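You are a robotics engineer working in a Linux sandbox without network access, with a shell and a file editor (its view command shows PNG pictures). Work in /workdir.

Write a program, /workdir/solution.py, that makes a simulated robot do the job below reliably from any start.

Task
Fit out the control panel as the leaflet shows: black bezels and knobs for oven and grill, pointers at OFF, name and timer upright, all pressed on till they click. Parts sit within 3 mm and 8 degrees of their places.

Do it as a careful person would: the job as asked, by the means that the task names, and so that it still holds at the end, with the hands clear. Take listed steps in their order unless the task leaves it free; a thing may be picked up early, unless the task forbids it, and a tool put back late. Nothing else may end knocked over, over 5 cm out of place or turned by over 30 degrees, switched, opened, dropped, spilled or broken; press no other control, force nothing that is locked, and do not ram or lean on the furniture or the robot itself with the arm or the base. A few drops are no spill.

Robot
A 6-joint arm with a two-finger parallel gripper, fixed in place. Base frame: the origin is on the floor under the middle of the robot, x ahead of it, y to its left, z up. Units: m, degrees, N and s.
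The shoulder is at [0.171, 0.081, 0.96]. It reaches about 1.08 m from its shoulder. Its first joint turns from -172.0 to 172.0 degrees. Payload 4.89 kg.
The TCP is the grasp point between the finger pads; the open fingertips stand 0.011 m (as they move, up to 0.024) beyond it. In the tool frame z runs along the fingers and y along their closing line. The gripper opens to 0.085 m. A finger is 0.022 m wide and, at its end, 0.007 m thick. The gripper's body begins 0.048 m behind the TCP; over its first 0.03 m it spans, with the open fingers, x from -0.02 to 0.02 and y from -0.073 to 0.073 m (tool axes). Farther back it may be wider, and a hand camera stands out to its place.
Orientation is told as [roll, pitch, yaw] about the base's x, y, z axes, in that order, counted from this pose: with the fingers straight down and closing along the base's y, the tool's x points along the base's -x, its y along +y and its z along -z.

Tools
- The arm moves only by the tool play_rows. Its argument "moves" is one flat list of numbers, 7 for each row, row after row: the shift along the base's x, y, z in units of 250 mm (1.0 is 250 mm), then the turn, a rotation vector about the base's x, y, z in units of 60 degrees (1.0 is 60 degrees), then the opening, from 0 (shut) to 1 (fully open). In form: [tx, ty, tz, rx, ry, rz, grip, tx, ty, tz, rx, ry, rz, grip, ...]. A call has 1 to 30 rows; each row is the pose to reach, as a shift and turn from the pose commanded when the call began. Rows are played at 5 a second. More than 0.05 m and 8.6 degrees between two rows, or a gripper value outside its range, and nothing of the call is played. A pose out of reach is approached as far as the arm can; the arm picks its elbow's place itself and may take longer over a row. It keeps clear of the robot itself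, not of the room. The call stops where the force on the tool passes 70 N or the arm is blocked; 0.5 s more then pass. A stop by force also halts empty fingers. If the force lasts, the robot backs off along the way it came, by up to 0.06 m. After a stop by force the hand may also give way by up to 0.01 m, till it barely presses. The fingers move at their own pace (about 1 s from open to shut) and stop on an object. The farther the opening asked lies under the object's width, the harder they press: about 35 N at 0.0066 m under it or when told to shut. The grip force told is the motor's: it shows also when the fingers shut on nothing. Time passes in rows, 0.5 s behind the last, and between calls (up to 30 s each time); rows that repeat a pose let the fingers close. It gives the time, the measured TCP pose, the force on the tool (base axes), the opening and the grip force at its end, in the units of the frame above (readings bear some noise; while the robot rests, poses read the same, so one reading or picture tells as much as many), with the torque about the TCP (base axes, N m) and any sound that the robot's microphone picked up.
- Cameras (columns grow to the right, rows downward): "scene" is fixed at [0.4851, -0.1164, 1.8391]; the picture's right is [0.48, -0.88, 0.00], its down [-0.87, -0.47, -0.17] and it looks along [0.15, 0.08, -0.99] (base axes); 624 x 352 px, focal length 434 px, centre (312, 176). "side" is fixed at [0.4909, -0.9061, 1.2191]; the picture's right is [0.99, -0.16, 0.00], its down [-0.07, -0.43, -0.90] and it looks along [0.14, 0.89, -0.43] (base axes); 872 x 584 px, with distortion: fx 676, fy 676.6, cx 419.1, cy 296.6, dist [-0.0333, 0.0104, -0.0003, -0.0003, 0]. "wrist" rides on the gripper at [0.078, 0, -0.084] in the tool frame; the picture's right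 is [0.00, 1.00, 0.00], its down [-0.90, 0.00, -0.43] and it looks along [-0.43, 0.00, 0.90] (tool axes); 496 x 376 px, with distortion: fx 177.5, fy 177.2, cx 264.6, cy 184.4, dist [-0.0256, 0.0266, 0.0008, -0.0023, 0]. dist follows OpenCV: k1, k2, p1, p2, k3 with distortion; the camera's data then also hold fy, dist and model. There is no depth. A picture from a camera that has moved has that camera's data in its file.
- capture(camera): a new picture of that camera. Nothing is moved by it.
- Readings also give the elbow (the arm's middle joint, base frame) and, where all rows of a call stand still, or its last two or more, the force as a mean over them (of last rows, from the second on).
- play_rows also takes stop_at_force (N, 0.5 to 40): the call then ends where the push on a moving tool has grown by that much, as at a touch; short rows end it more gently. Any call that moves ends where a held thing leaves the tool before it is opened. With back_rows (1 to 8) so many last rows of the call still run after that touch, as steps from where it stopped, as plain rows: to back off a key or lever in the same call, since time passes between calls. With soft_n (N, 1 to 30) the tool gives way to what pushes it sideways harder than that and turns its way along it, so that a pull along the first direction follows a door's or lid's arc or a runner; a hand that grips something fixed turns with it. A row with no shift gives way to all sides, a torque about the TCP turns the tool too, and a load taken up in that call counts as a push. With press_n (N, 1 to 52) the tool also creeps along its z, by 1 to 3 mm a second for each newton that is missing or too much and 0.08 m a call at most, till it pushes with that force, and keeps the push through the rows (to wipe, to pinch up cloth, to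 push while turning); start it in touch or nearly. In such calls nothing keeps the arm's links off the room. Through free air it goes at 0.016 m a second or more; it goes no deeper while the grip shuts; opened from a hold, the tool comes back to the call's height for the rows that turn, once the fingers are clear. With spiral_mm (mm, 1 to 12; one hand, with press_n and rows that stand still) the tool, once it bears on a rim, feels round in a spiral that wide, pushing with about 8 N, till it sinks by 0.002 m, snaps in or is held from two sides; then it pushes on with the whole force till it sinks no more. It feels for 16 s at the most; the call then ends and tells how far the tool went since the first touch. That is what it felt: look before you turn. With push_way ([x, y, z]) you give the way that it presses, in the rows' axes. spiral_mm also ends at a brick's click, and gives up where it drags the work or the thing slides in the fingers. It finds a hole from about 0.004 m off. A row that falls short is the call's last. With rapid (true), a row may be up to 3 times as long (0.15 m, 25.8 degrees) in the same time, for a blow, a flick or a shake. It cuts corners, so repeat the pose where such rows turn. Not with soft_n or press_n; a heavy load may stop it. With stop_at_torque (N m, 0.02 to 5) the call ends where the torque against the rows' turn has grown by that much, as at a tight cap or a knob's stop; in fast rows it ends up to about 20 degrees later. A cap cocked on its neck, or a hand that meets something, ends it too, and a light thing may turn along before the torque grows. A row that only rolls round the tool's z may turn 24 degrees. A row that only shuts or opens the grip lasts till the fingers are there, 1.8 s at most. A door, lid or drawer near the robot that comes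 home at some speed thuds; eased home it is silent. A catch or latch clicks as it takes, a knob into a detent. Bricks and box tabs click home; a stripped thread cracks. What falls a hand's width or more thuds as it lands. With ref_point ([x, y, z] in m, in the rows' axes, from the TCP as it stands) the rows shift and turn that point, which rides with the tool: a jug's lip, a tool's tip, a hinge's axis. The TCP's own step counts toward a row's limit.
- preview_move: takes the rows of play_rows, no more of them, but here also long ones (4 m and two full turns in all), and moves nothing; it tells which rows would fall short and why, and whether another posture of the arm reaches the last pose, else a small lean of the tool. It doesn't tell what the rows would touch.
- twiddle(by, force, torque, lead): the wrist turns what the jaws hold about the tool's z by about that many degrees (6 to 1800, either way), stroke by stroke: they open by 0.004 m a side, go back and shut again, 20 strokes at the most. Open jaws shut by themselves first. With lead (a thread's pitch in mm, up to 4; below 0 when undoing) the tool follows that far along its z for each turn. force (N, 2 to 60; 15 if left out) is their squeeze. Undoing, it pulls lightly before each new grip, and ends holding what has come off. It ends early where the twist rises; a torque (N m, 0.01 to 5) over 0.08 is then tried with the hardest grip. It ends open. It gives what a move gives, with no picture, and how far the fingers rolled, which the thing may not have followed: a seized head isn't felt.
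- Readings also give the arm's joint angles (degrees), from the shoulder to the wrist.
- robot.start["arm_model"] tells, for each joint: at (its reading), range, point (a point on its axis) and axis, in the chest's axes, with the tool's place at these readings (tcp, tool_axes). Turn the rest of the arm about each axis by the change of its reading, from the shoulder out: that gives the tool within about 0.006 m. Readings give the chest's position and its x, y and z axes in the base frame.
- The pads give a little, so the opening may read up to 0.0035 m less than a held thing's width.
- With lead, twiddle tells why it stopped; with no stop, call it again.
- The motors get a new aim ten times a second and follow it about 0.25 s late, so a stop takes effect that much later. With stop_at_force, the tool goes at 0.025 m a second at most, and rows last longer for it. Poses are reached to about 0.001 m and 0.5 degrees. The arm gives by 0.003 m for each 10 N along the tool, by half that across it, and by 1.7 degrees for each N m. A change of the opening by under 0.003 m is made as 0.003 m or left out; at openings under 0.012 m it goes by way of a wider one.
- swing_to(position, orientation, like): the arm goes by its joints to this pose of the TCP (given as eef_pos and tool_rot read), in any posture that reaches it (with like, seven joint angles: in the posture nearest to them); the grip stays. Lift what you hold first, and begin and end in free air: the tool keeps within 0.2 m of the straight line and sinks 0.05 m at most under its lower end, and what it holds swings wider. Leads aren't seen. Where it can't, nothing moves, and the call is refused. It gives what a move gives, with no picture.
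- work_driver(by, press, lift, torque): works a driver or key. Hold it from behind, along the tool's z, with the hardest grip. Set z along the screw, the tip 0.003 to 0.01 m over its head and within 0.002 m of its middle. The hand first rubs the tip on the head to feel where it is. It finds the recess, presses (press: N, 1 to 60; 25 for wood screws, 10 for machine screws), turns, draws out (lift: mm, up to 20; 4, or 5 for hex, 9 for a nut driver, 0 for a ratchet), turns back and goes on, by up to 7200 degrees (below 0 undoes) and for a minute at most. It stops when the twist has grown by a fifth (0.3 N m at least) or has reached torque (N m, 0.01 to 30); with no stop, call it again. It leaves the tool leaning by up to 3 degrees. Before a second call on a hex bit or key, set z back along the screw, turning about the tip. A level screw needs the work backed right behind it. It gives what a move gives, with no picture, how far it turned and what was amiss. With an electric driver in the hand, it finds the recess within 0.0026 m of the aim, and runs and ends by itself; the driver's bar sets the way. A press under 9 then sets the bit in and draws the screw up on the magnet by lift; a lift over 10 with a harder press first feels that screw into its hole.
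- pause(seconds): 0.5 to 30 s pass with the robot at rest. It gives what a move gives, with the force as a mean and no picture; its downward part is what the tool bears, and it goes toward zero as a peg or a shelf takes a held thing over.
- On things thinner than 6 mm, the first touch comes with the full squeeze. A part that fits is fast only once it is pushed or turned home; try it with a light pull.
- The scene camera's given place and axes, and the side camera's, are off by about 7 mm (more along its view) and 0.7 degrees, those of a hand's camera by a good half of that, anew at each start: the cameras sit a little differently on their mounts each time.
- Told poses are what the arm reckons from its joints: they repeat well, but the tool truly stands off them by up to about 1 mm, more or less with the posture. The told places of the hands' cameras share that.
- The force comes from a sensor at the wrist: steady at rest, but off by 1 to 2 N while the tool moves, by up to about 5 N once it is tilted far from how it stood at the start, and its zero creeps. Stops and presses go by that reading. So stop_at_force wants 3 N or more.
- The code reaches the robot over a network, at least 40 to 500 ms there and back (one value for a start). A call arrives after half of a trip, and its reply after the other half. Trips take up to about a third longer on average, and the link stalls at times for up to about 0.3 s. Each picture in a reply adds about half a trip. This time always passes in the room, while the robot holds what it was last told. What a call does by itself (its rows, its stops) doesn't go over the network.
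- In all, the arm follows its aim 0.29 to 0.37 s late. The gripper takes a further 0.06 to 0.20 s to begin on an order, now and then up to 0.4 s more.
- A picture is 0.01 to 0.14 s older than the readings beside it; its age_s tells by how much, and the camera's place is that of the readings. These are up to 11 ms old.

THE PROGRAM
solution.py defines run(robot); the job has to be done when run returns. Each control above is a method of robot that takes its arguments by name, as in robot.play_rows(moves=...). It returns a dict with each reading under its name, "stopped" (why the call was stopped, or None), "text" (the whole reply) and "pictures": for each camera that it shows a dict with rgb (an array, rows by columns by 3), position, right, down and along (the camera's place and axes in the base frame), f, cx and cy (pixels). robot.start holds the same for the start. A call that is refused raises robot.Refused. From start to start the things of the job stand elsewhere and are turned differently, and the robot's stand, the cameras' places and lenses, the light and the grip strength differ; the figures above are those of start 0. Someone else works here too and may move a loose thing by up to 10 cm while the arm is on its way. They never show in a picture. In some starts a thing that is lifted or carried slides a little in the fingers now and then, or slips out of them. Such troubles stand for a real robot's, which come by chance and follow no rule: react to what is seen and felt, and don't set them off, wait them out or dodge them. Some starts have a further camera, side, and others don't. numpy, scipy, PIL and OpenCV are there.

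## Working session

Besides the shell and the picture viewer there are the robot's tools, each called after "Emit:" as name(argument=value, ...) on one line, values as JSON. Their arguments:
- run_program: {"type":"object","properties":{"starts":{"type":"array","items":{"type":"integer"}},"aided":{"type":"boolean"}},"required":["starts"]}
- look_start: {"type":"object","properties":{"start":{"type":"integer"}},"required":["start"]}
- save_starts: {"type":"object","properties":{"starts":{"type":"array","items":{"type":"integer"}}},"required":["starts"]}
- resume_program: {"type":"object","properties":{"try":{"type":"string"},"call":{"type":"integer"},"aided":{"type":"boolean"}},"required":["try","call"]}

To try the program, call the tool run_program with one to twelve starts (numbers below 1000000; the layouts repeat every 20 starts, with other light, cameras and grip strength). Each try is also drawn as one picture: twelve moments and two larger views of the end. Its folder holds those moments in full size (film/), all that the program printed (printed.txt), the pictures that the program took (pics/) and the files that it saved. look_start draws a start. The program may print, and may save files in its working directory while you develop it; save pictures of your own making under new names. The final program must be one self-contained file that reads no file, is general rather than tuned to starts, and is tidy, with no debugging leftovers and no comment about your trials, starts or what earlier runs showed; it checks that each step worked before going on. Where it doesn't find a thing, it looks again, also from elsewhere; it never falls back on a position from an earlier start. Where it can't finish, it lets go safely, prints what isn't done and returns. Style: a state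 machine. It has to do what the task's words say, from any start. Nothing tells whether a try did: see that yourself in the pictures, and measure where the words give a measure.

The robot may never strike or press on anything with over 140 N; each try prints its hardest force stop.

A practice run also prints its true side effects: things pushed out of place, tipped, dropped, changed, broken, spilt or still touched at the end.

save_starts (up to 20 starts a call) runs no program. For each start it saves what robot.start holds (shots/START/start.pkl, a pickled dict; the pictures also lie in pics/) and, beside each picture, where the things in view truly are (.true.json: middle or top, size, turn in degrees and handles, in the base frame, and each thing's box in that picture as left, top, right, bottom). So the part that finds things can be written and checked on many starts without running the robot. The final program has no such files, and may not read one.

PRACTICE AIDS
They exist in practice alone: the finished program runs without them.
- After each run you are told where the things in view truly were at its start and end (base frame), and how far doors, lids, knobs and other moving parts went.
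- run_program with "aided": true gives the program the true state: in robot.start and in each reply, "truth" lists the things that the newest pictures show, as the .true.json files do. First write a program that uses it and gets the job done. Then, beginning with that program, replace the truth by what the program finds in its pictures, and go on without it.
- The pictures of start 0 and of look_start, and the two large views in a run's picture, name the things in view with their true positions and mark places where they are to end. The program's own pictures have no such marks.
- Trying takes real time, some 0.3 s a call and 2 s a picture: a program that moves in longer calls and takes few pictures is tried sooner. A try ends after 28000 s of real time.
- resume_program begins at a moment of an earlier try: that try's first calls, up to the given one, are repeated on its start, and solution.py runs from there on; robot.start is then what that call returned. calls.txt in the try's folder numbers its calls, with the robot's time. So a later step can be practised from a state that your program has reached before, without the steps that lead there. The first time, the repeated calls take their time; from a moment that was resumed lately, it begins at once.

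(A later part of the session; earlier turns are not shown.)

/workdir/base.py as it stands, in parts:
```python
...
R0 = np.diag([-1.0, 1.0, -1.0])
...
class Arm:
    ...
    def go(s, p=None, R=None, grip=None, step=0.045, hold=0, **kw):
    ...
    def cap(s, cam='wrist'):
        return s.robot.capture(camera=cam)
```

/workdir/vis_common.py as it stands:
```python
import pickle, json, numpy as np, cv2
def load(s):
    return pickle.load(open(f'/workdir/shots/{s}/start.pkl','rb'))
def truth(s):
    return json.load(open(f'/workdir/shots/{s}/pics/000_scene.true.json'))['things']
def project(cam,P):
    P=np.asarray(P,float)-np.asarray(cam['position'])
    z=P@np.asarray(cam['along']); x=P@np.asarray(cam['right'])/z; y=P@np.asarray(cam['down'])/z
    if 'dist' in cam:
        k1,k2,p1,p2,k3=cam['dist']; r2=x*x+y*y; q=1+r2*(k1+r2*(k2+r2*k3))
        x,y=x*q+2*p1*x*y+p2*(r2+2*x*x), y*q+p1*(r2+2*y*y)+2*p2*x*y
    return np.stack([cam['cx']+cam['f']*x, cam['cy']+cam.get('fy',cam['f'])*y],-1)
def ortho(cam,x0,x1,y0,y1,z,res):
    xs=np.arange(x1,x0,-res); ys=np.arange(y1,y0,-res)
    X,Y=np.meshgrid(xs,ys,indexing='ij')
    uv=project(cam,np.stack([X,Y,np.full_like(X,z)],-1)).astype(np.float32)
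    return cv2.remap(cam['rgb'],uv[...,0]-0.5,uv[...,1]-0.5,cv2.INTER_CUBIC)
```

View /workdir/v/a.png

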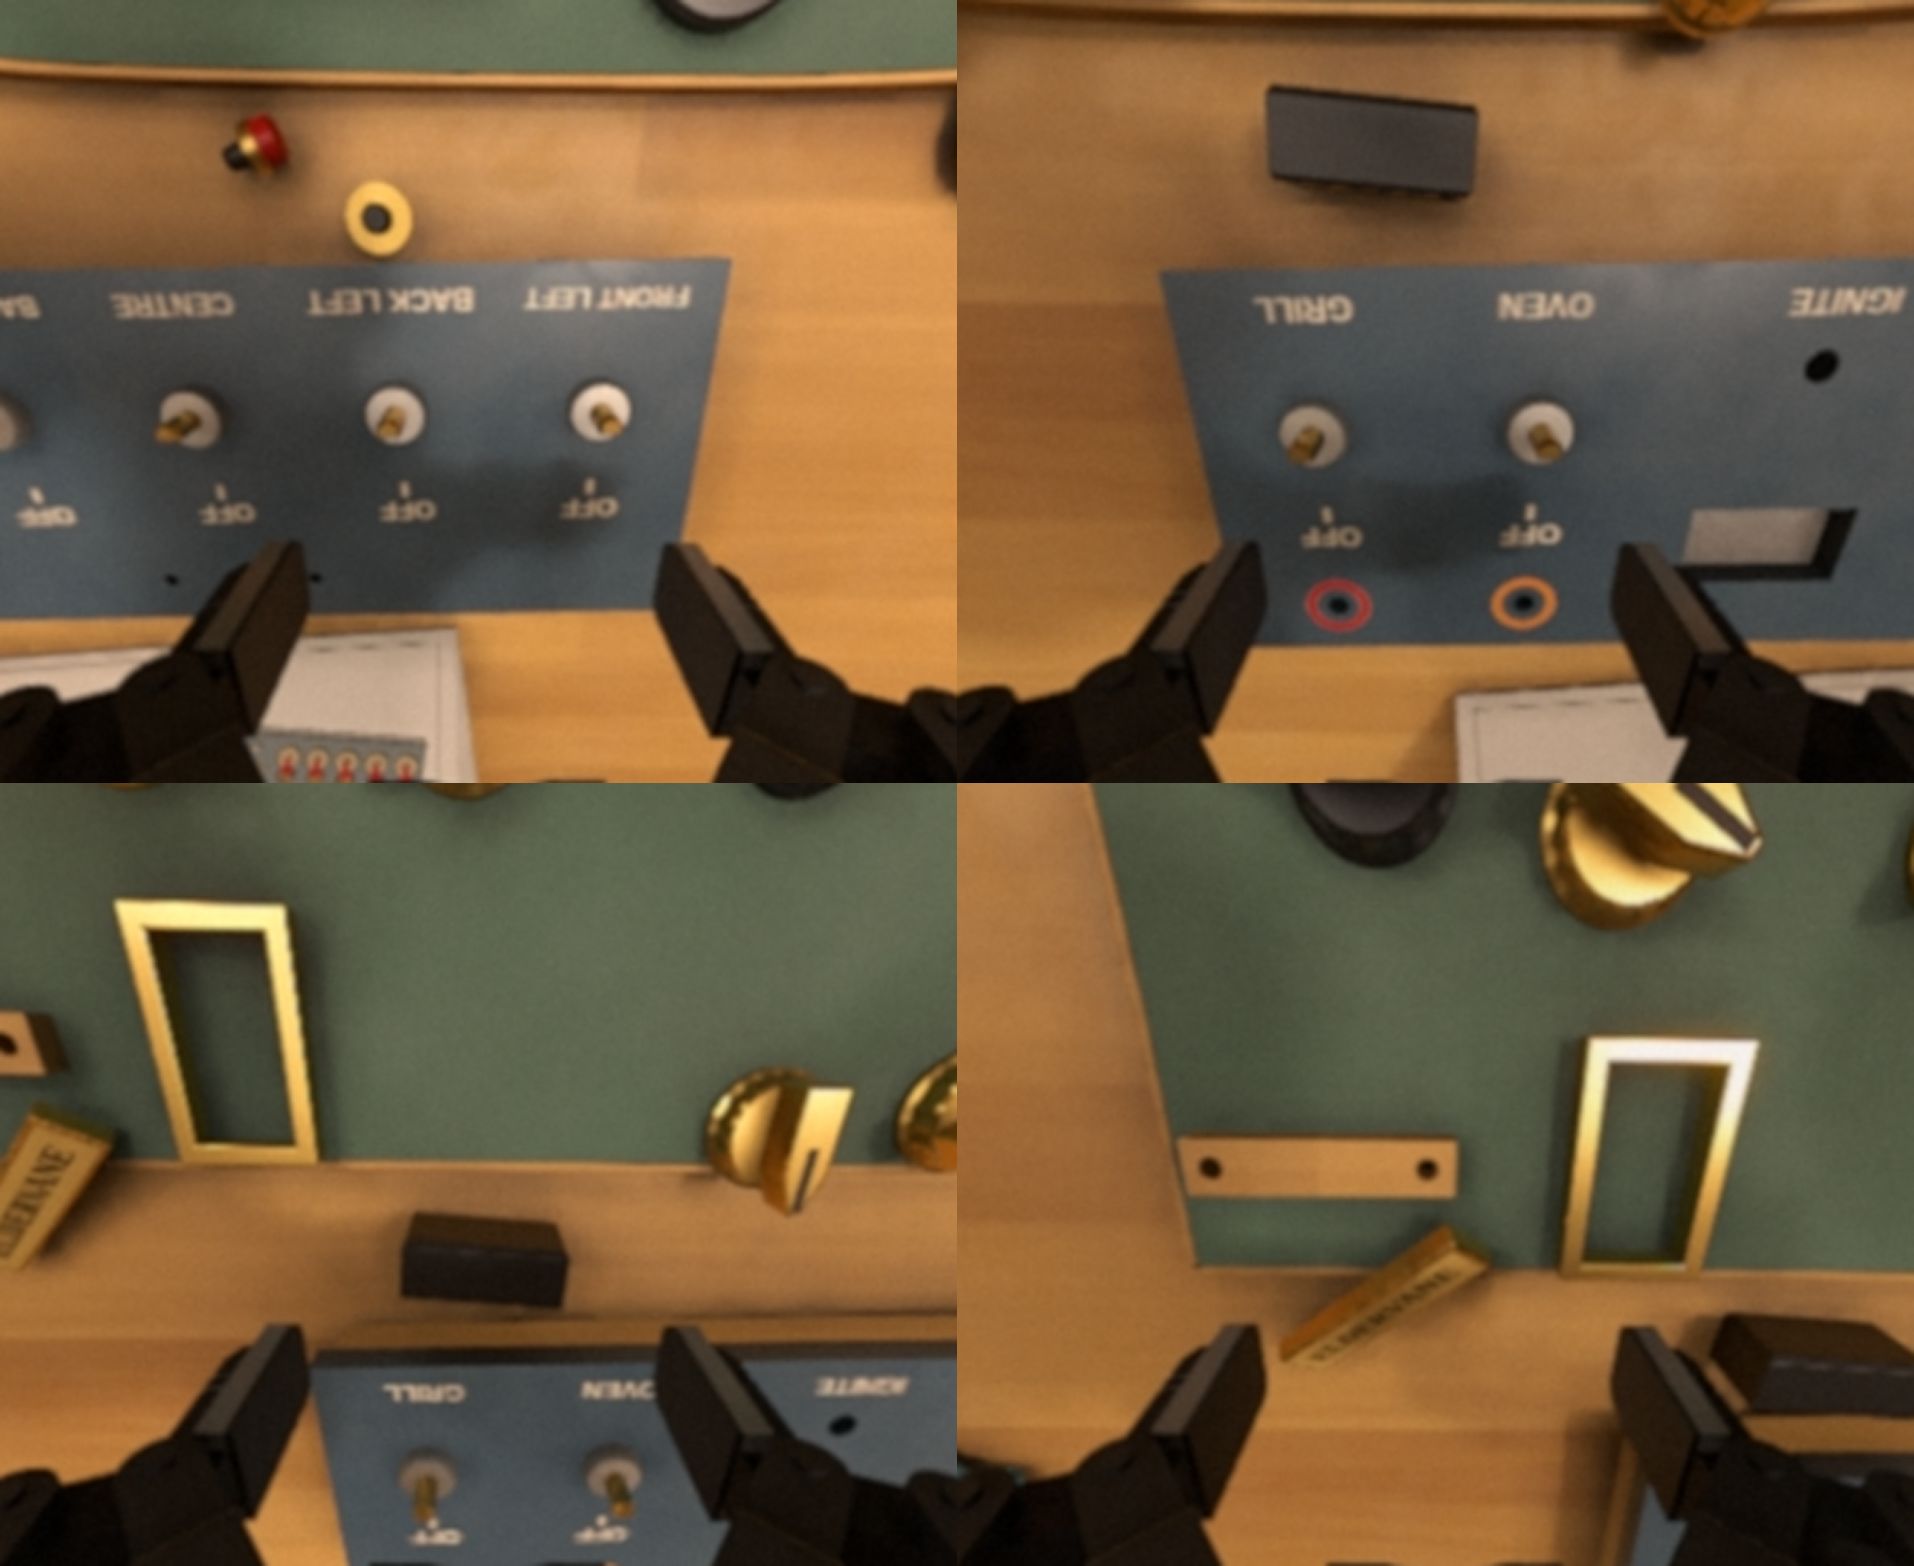

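View /workdir/v/b.png

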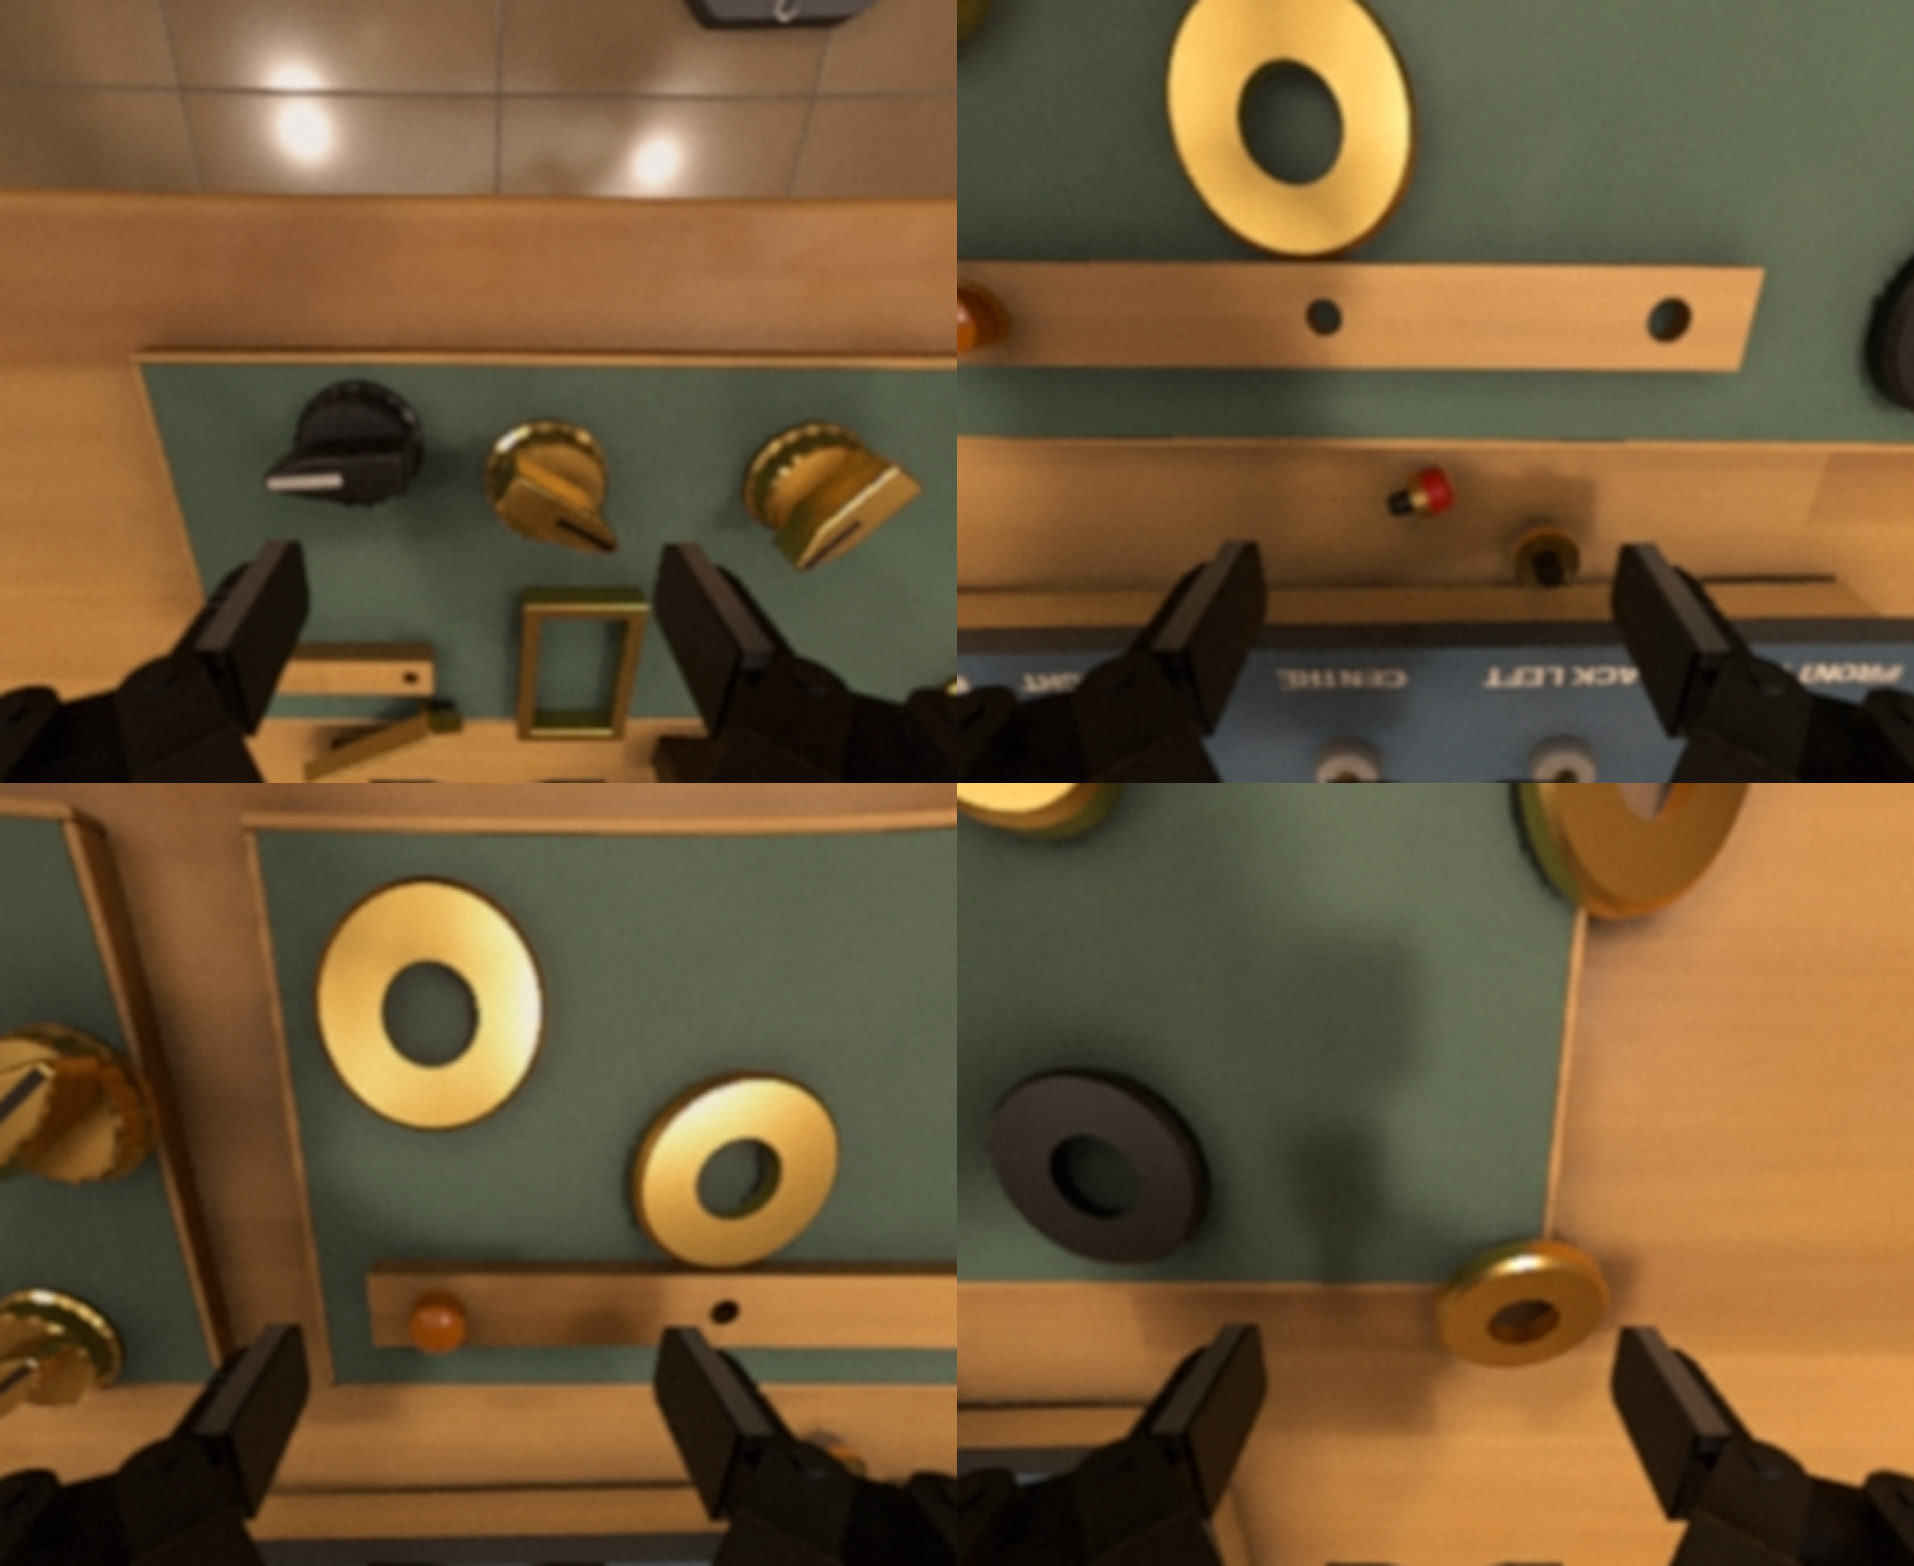

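View /workdir/runs/003_start0/film.png

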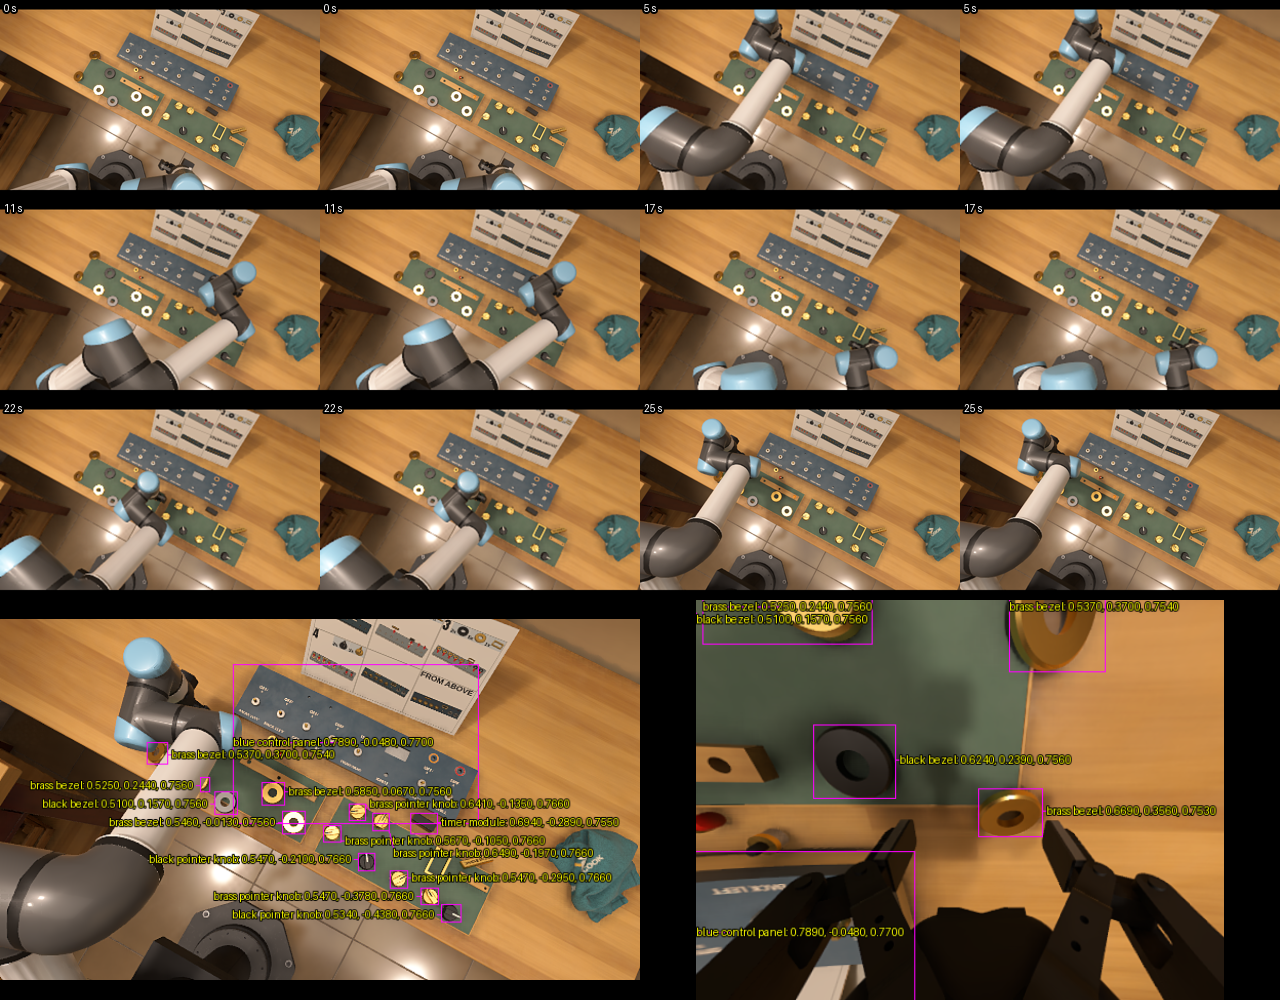

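```bash
cd /workdir; cat runs/003_start0/calls.txt | head -8 | cut -c1-300; cat runs/003_start0/pics/005_wrist.json; python3 -c "
from PIL import Image
print(Image.open('runs/003_start0/film/05_10s.png' if 0 else __import__('glob').glob('runs/003_start0/film/*')[0]).size)"; ls runs/003_start0/film; pip list 2>/dev/null | head -80; which gcc g++ cc clang
```

```text
1 1.6 s play_rows
2 1.8 s capture
3 5.2 s play_rows
4 5.4 s capture
5 7.2 s play_rows
6 7.5 s capture
7 9.3 s play_rows
8 9.5 s capture
{"position": [0.7009, 0.1704, 0.9443], "right": [-0.0007, 1.0, 0.0001], "down": [0.9014, 0.0006, 0.433], "along": [0.433, 0.0004, -0.9014], "f": 177.5, "cx": 264.6, "cy": 184.4, "fy": 177.2, "dist": [-0.0256, 0.0266, 0.0008, -0.0023, 0], "model": "radial", "age_s": 0.038}(640, 400)
00_0s.png
01_0s.png
02_5s.png
03_5s.png
04_11s.png
05_11s.png
06_17s.png
07_17s.png
08_22s.png
09_22s.png
10_25s.png
11_25s.pngwhich: no gcc in (/usr/local/sbin:/usr/local/bin:/usr/sbin:/usr/bin:/sbin:/bin)
which: no g++ in (/usr/local/sbin:/usr/local/bin:/usr/sbin:/usr/bin:/sbin:/bin)
which: no cc in (/usr/local/sbin:/usr/local/bin:/usr/sbin:/usr/bin:/sbin:/bin)
which: no clang in (/usr/local/sbin:/usr/local/bin:/usr/sbin:/usr/bin:/sbin:/bin)
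```

```bash
cd /workdir; python3 -c "
from vis_common import *
for s in range(20):
    d=load(s); m=d['arm_model']; T=truth(s); p=T[0]['centre']
    print(s, d['chest position'], np.round(d['chest axes'][0],3), m['point'][0], np.round(np.linalg.norm(np.array(m['point'][1])-m['point'][0]),3), p, 'far', np.round(np.hypot(p[0]+0.05-m['point'][0][0]-d['chest position'][0],p[1]-0.26-d['chest position'][1]),3), d['joint angles'], {k:(p['cx'],p['cy'],p['dist'][0]) for k,p in d['pictures'].items() if k=='wrist'})
print(m['range'])
"
```

```text
0 [-0.0001, 0.0001, 0.96] [1. 0. 0.] [0.06, 0.0, 0.0] 0.138 [0.789, -0.048, 0.77] far 0.838 [-53.9, -11.6, 0.0, 117.5, 105.9, 90.0, -53.9] {'wrist': (264.6, 184.4, np.float64(-0.0256))}
1 [-0.0001, -0.0001, 0.96] [1. 0. 0.] [0.06, 0.0, 0.0] 0.138 [0.839, -0.071, 0.77] far 0.893 [4.4, 0.8, 0.0, 103.5, 104.2, 90.0, 4.4] {'wrist': (264.6, 184.4, np.float64(-0.0256))}
2 [0.0, 0.0001, 0.9601] [1. 0. 0.] [0.06, 0.0, 0.0] 0.138 [0.892, 0.049, 0.77] far 0.907 [-64.4, 0.6, 0.0, 95.8, 96.4, 90.0, -64.4] {'wrist': (264.6, 184.4, np.float64(-0.0256))}
3 [0.0001, -0.0002, 0.96] [1. 0. 0.] [0.06, 0.0, 0.0] 0.138 [0.838, -0.074, 0.77] far 0.893 [-54.1, 5.1, 0.0, 94.1, 99.2, 90.0, -54.1] {'wrist': (264.6, 184.4, np.float64(-0.0256))}
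4 [0.0002, 0.0001, 0.96] [1. 0. 0.] [0.06, 0.0, 0.0] 0.138 [0.824, -0.034, 0.77] far 0.865 [-69.1, -10.1, 0.0, 116.1, 106.1, 90.0, -69.2] {'wrist': (264.6, 184.4, np.float64(-0.0256))}
5 [0.0001, -0.0001, 0.96] [1. 0. 0.] [0.06, 0.0, 0.0] 0.138 [0.94, -0.173, 0.77] far 1.026 [-71.7, 7.7, 0.0, 89.9, 97.6, 90.0, -71.7] {'wrist': (264.6, 184.4, np.float64(-0.0256))}
6 [0.0001, -0.0, 0.9601] [1. 0. 0.] [0.06, 0.0, 0.0] 0.138 [0.832, -0.197, 0.77] far 0.94 [-72.4, -3.4, 0.0, 107.3, 103.9, 90.1, -72.5] {'wrist': (264.6, 184.4, np.float64(-0.0256))}
7 [0.0002, 0.0001, 0.96] [1. 0. 0.] [0.06, 0.0, 0.0] 0.138 [0.841, -0.015, 0.77] far 0.875 [-33.3, 8.3, 0.0, 102.4, 110.8, 90.1, -33.4] {'wrist': (264.6, 184.4, np.float64(-0.0256))}
8 [-0.0, 0.0001, 0.96] [1. 0. 0.] [0.06, 0.0, 0.0] 0.138 [0.979, -0.014, 0.77] far 1.007 [-58.6, 8.0, 0.0, 96.8, 104.8, 90.0, -58.5] {'wrist': (264.6, 184.4, np.float64(-0.0256))}
9 [-0.0001, -0.0002, 0.96] [1. 0. 0.] [0.06, 0.0, 0.0] 0.138 [0.814, -0.103, 0.77] far 0.882 [-60.2, -13.9, 0.0, 114.6, 100.7, 90.0, -60.1] {'wrist': (264.6, 184.4, np.float64(-0.0256))}
10 [0.0002, -0.0002, 0.9599] [1. 0. 0.] [0.06, 0.0, 0.0] 0.138 [0.839, -0.066, 0.77] far 0.891 [-35.2, 5.9, 0.0, 93.8, 99.6, 90.1, -35.3] {'wrist': (264.6, 184.4, np.float64(-0.0256))}
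11 [-0.0001, 0.0, 0.9599] [1. 0. 0.] [0.06, 0.0, 0.0] 0.138 [0.836, -0.125, 0.77] far 0.911 [-74.1, 0.4, 0.0, 95.8, 96.2, 90.0, -74.2] {'wrist': (264.6, 184.4, np.float64(-0.0256))}
12 [-0.0001, 0.0003, 0.9601] [1. 0. 0.] [0.06, 0.0, 0.0] 0.138 [0.926, -0.066, 0.77] far 0.972 [-49.1, 5.7, 0.0, 93.4, 99.1, 90.0, -49.1] {'wrist': (264.6, 184.4, np.float64(-0.0256))}
13 [-0.0, 0.0, 0.96] [1. 0. 0.] [0.06, 0.0, 0.0] 0.138 [0.886, -0.073, 0.77] far 0.937 [-11.7, 13.2, 0.0, 97.3, 110.4, 90.0, -11.7] {'wrist': (264.6, 184.4, np.float64(-0.0256))}
14 [-0.0002, 0.0001, 0.9601] [1. 0. 0.] [0.06, 0.0, 0.0] 0.138 [0.824, -0.098, 0.77] far 0.889 [-75.6, -1.5, 0.0, 107.2, 105.7, 90.0, -75.6] {'wrist': (264.6, 184.4, np.float64(-0.0256))}
15 [0.0002, 0.0, 0.9601] [1. 0. 0.] [0.06, 0.0, 0.0] 0.138 [0.777, -0.167, 0.77] far 0.878 [-39.2, -4.5, 0.0, 109.6, 105.2, 90.1, -39.2] {'wrist': (264.6, 184.4, np.float64(-0.0256))}
16 [-0.0002, 0.0, 0.9603] [1. 0. 0.] [0.06, 0.0, 0.0] 0.138 [0.985, -0.047, 0.77] far 1.022 [25.7, -1.5, 0.0, 106.6, 105.2, 90.0, 25.6] {'wrist': (264.6, 184.4, np.float64(-0.0256))}
17 [0.0002, 0.0002, 0.9599] [1. 0. 0.] [0.06, 0.0, 0.0] 0.138 [0.788, -0.104, 0.77] far 0.859 [-55.6, -3.4, 0.0, 112.0, 108.8, 90.0, -55.6] {'wrist': (264.6, 184.4, np.float64(-0.0256))}
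18 [0.0, -0.0001, 0.96] [1. 0. 0.] [0.06, 0.0, 0.0] 0.138 [0.896, -0.059, 0.77] far 0.942 [-25.1, -4.8, 0.0, 111.3, 106.5, 90.0, -25.2] {'wrist': (264.6, 184.4, np.float64(-0.0256))}
19 [-0.0001, 0.0, 0.9602] [1. 0. 0.] [0.06, 0.0, 0.0] 0.138 [0.783, -0.094, 0.77] far 0.85 [-55.6, 4.0, 0.0, 106.3, 110.3, 90.1, -55.6] {'wrist': (264.6, 184.4, np.float64(-0.0256))}
[[-170.0, 170.0], [-95.0, 112.0], [0.0, 0.0], [2.0, 164.0], [-66.0, 273.0], [-170.0, 170.0], [-175.0, 175.0]]
```

```bash
cd /workdir; cat >> base.py <<'E'
CAM = np.array([0.078, 0, -0.084])
def lean_R(yaw, lean):
    return Rot.from_euler('z', yaw, degrees=True).as_matrix() @ Rot.from_euler('y', lean, degrees=True).as_matrix() @ R0
E
cat base.py > solution.py; cat >> solution.py <<'E'
def run(robot):
    a = Arm(robot); t0=time.time()
    T=robot.start['truth']; T=T['things'] if isinstance(T,dict) else T
    pc=np.array(T[0]['centre']); out=[]
    def shot(p,R,tag,cam='wrist',grip=None,hold=0):
        r=a.go(p,R,grip=grip,hold=hold)
        if r['stopped']: print(tag,r['stopped'])
        c=a.cap(cam)['pictures'][cam]; c['pose']=(a.p,a.R); c['tag']=tag; c['w']=r['gripper_width']; c['q']=r['joint angles']; out.append(c)
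    a.go([pc[0]-0.15,pc[1],1.0],lean_R(0,0))
    x=min(pc[0],0.86)
    for dy in (0.22,0.08,-0.08,-0.22):
        shot([x+0.0,pc[1]+dy,0.84],lean_R(0,0),'panel')
    for yaw,dy in ((60,-0.12),(60,0.2),(0,0.0),(-60,0.1),(-60,-0.22)):
        shot([x-0.01,pc[1]+dy,0.86 if yaw else 0.93],lean_R(yaw,0),'panel')
    for dy in (-0.15,0.15): shot([x-0.02,pc[1]+dy,0.85],lean_R(0,20),'panel')
    kn=np.array([t['centre'] for t in T[1:]]); xm=np.median(kn[:,0]); xm=(kn[:,0].min()+kn[:,0].max())/2
    for dy in np.arange(0.44,-0.5,-0.11): shot([xm+0.0,pc[1]+dy,0.84],lean_R(0,0),'s1')
    for dy in np.arange(-0.44,0.5,0.11): shot([xm+0.05,pc[1]+dy,0.84],lean_R(0,25),'s2')
    s=robot.start['pictures']['side']
    if s['position'][1]<0.7 and s['position'][0]<0.3:
        a.go([0.5,0.3,1.05],lean_R(0,0))
        P=s['position']+0.3*s['along']; head=math.degrees(math.atan2(s['along'][1],s['along'][0]))
        for yaw,g in ((head,1),(head,0.6),(head,0.25),(head,0),(head+90,0),(head+90,1)):
            shot(P+[0,0,-0.04],lean_R(yaw,0),'hand','side',g,6); shot(None,None,'handw')
    pickle.dump(out,open('out.pkl','wb')); print('real',t0,time.time())
E
```

```text
(no output)
```

Emit:
run_program(starts=[4,12], aided=true)

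```text
start 4: the program ran to its end; ended at 92 s after 84 calls; force stops 0; side effects: none; picture: runs/004_start4/film.png
truly, at the start (base frame, m): blue control panel middle [0.824, -0.034, 0.77], turned -89.0 degrees; brass bezel middle [0.573, 0.367, 0.755], turned -81.0 degrees; brass bezel middle [0.566, 0.235, 0.756], turned -99.0 degrees; brass bezel middle [0.596, 0.071, 0.756], turned -90.0 degrees; brass bezel middle [0.612, -0.038, 0.756], turned -28.0 degrees; brass bezel middle [0.708, 0.358, 0.754], turned -34.0 degrees; black bezel middle [0.596, 0.155, 0.756], turned -90.0 degrees; black bezel middle [0.674, 0.239, 0.756], turned -90.0 degrees; timer module middle [0.674, -0.283, 0.763], turned -90.0 degrees; brass pointer knob middle [0.597, -0.126, 0.766], turned -70.0 degrees; brass pointer knob middle [0.597, -0.295, 0.766], turned -125.0 degrees; brass pointer knob middle [0.597, -0.378, 0.766], turned -30.0 degrees; brass pointer knob middle [0.675, -0.127, 0.766], turned -100.0 degrees; brass pointer knob middle [0.674, -0.2, 0.766], turned -160.0 degrees; black pointer knob middle [0.597, -0.21, 0.766], turned -55.0 degrees; black pointer knob middle [0.597, -0.463, 0.766], turned -110.0 degrees
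truly, at the end (base frame, m): blue control panel middle [0.824, -0.034, 0.77], turned -89.0 degrees; brass bezel middle [0.573, 0.367, 0.755], turned -81.0 degrees; brass bezel middle [0.566, 0.235, 0.756], turned -99.0 degrees; brass bezel middle [0.596, 0.071, 0.756], turned -90.0 degrees; brass bezel middle [0.612, -0.038, 0.756], turned -28.0 degrees; brass bezel middle [0.708, 0.358, 0.754], turned -34.0 degrees; black bezel middle [0.596, 0.155, 0.756], turned -90.0 degrees; black bezel middle [0.674, 0.239, 0.756], turned -90.0 degrees; timer module middle [0.674, -0.283, 0.763], turned -90.0 degrees; brass pointer knob middle [0.597, -0.126, 0.766], turned -70.0 degrees; brass pointer knob middle [0.597, -0.295, 0.766], turned -125.0 degrees; brass pointer knob middle [0.597, -0.378, 0.766], turned -30.0 degrees; brass pointer knob middle [0.675, -0.127, 0.766], turned -100.0 degrees; brass pointer knob middle [0.674, -0.2, 0.766], turned -160.0 degrees; black pointer knob middle [0.597, -0.21, 0.766], turned -55.0 degrees; black pointer knob middle [0.597, -0.463, 0.766], turned -110.0 degrees
real 1798303029.296456 1798303120.1773272

start 12: the program ran to its end; ended at 71 s after 59 calls; force stops 0; side effects: none; picture: runs/004_start12/film.png
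truly, at the start (base frame, m): blue control panel middle [0.926, -0.066, 0.77], turned -91.0 degrees; brass bezel middle [0.682, 0.326, 0.756], turned -85.0 degrees; brass bezel middle [0.689, 0.243, 0.756], turned -85.0 degrees; brass bezel middle [0.702, 0.075, 0.756], turned -85.0 degrees; brass bezel middle [0.708, -0.009, 0.756], turned -85.0 degrees; brass bezel middle [0.783, 0.311, 0.756], turned -48.0 degrees; black bezel middle [0.664, 0.165, 0.756], turned -89.0 degrees; black bezel middle [0.79, 0.223, 0.756], turned -179.0 degrees; timer module middle [0.788, -0.284, 0.763], turned 140.0 degrees; brass pointer knob middle [0.719, -0.108, 0.766], turned -162.0 degrees; brass pointer knob middle [0.697, -0.295, 0.766], turned -125.0 degrees; brass pointer knob middle [0.661, -0.397, 0.766], turned 75.0 degrees; brass pointer knob middle [0.794, -0.095, 0.766], turned -126.0 degrees; brass pointer knob middle [0.774, -0.2, 0.766], turned -160.0 degrees; black pointer knob middle [0.697, -0.21, 0.766], turned -55.0 degrees; black pointer knob middle [0.693, -0.513, 0.762], turned 137.0 degrees
truly, at the end (base frame, m): blue control panel middle [0.926, -0.066, 0.77], turned -91.0 degrees; brass bezel middle [0.682, 0.326, 0.756], turned -85.0 degrees; brass bezel middle [0.689, 0.243, 0.756], turned -85.0 degrees; brass bezel middle [0.702, 0.075, 0.756], turned -85.0 degrees; brass bezel middle [0.708, -0.009, 0.756], turned -85.0 degrees; brass bezel middle [0.783, 0.311, 0.756], turned -48.0 degrees; black bezel middle [0.664, 0.165, 0.756], turned -89.0 degrees; black bezel middle [0.79, 0.223, 0.756], turned -179.0 degrees; timer module middle [0.788, -0.284, 0.763], turned 140.0 degrees; brass pointer knob middle [0.719, -0.108, 0.766], turned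 -162.0 degrees; brass pointer knob middle [0.697, -0.295, 0.766], turned -125.0 degrees; brass pointer knob middle [0.661, -0.397, 0.766], turned 75.0 degrees; brass pointer knob middle [0.794, -0.095, 0.766], turned -126.0 degrees; brass pointer knob middle [0.774, -0.2, 0.766], turned -160.0 degrees; black pointer knob middle [0.697, -0.21, 0.766], turned -55.0 degrees; black pointer knob middle [0.693, -0.513, 0.762], turned 137.0 degrees
real 1798303029.6799877 1798303095.9766884
```

```bash
ls /workdir/runs
```

```text
002_start0
003_start0
004_start12
004_start4
```

```bash
cd /workdir; cat > t1.py <<'E'
from vis_common import *
o=pickle.load(open('runs/004_start4/out.pkl','rb'))
H=[c for c in o if c['tag']=='hand']
ims=[]
for c in H:
    p,R=c['pose']; print(c['w'],p,c['q'])
    im=c['rgb'].copy()
    im=np.clip(255*(im/255.)**0.6,0,255).astype(np.uint8)
    ax=1 if abs(R[:,1]@c['along'])<0.5 else 0
    for z in np.arange(-0.16,0.031,0.02):
        for t in np.arange(-0.1,0.101,0.02):
            v=np.zeros(3); v[ax]=t; v[2]=z
            u=project(c,p+R@v); cv2.circle(im,(int(u[0]),int(u[1])),2 if abs(z)+abs(t)>1e-6 else 4,(0,255,0),-1)
    ims.append(im[:480,116:756])
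cv2.imwrite('v/a.png',np.vstack([np.hstack(ims[:3]),np.hstack(ims[3:])])[...,::-1])
E
python3 t1.py
```

```text
0.0853 [0.2331 0.4238 0.982 ] [50.9, -2.6, 0.0, 116.8, 114.0, 90.2, 92.7]
0.0512 [0.2329 0.4238 0.9809] [50.6, -2.5, 0.0, 116.7, 113.8, 89.8, 92.4]
0.0213 [0.2331 0.4236 0.9821] [50.7, -2.9, 0.0, 117.1, 114.5, 89.9, 92.5]
0.0 [0.2328 0.4228 0.9823] [50.8, -2.7, 0.0, 116.9, 114.0, 90.2, 92.6]
0.0 [0.233  0.4236 0.9818] [50.7, -2.7, 0.0, 116.9, 114.1, 90.0, 2.9]
0.0848 [0.2329 0.4237 0.9819] [50.8, -2.7, 0.0, 116.9, 114.1, 90.0, 2.6]
```

View /workdir/v/a.png

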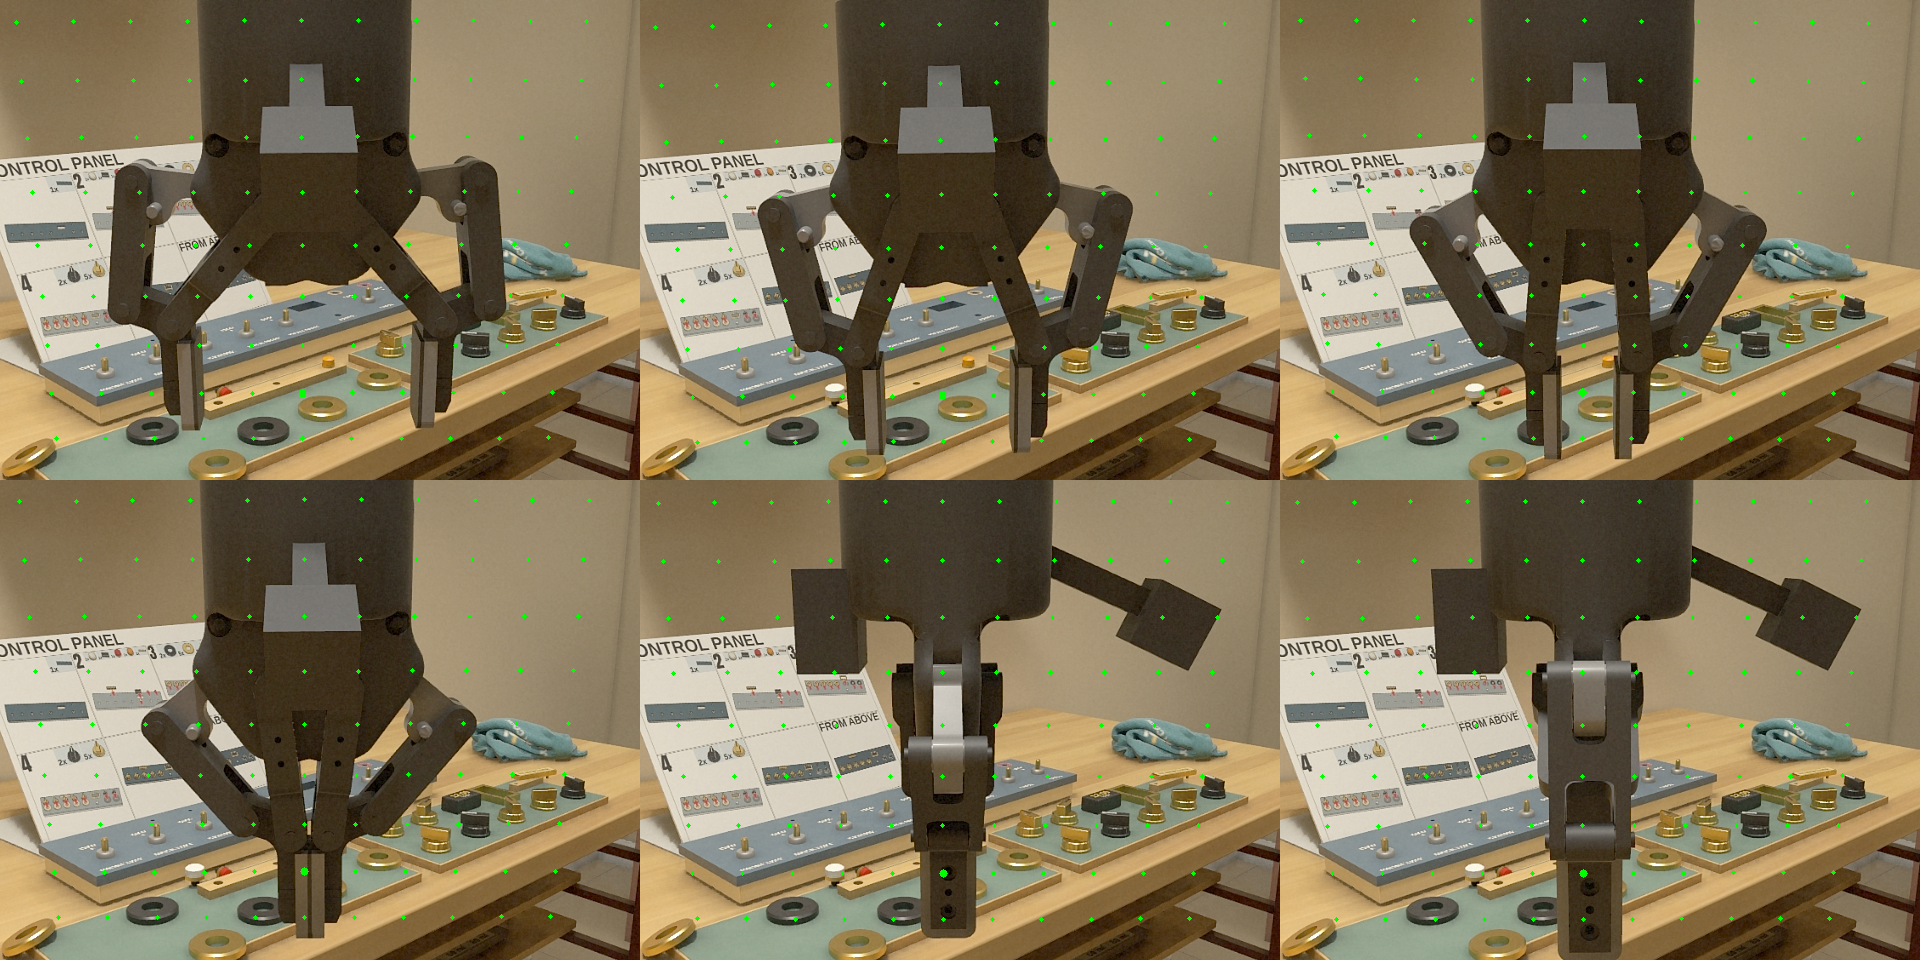

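```bash
cd /workdir; cat > calib0.py <<'E'
from vis_common import *
from scipy.spatial.transform import Rotation as Rot
from scipy.optimize import least_squares
def corrected(c,h):
    A=np.array([c['right'],c['down'],c['along']]).T
    d=dict(c); d['position']=c['position']+A@h[:3]; B=A@Rot.from_rotvec(h[3:6]).as_matrix()
    d['right'],d['down'],d['along']=B.T; return d
def backproj(c,uv,z):
    K=np.array([[c['f'],0,c['cx']],[0,c['fy'],c['cy']],[0,0,1]])
    n=cv2.undistortPointsIter(np.asarray(uv,float).reshape(-1,1,2),K,np.asarray(c['dist'],float),None,None,(3,50,1e-9)).reshape(-1,2)
    d=n[:,:1]*c['right']+n[:,1:]*c['down']+c['along']
    return c['position']+d*((z-c['position'][2])/d[:,2])[:,None]
def patch(c,P,hw,res,off):
    g=np.arange(-hw,hw+1)*res
    X,Y=np.meshgrid(g,g,indexing='ij'); uv=project(c,np.stack([P[0]+X,P[1]+Y,P[2]+0*X],-1)).astype(np.float32)-off
    return cv2.remap(c['rgb'],uv[...,0],uv[...,1],cv2.INTER_CUBIC),uv
if __name__=='__main__':
    o=[c for c in pickle.load(open('runs/004_start4/out.pkl','rb')) if c['tag']=='panel']
    for c in o[:3]:
        p,R=c['pose']; print(R.T@(c['position']-p), R.T@c['along'],R.T@c['right'])
    ims=[ortho(c,0.824-0.085,0.824+0.085,-0.034-0.32,-0.034+0.32,0.775,0.0004) for c in [o[0],o[2],o[3],o[6]]]
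    cv2.imwrite('v/a.png',np.vstack(ims)[...,::-1])
E
python3 calib0.py
```

```text
[ 0.07610551 -0.00037041 -0.08486798] [-4.30158779e-01  5.92683971e-04  9.02714602e-01] [-0.00126173  1.00000965 -0.00120495]
[ 0.07620498 -0.00052054 -0.08517042] [-4.30460173e-01 -3.82864972e-04  9.02618454e-01] [-1.36417030e-03  1.00001372e+00 -1.59237558e-04]
[ 0.07629787 -0.00041053 -0.0850332 ] [-0.43166604  0.00121866  0.90200468] [-2.22589243e-04  1.00001301e+00 -1.43680547e-03]
```

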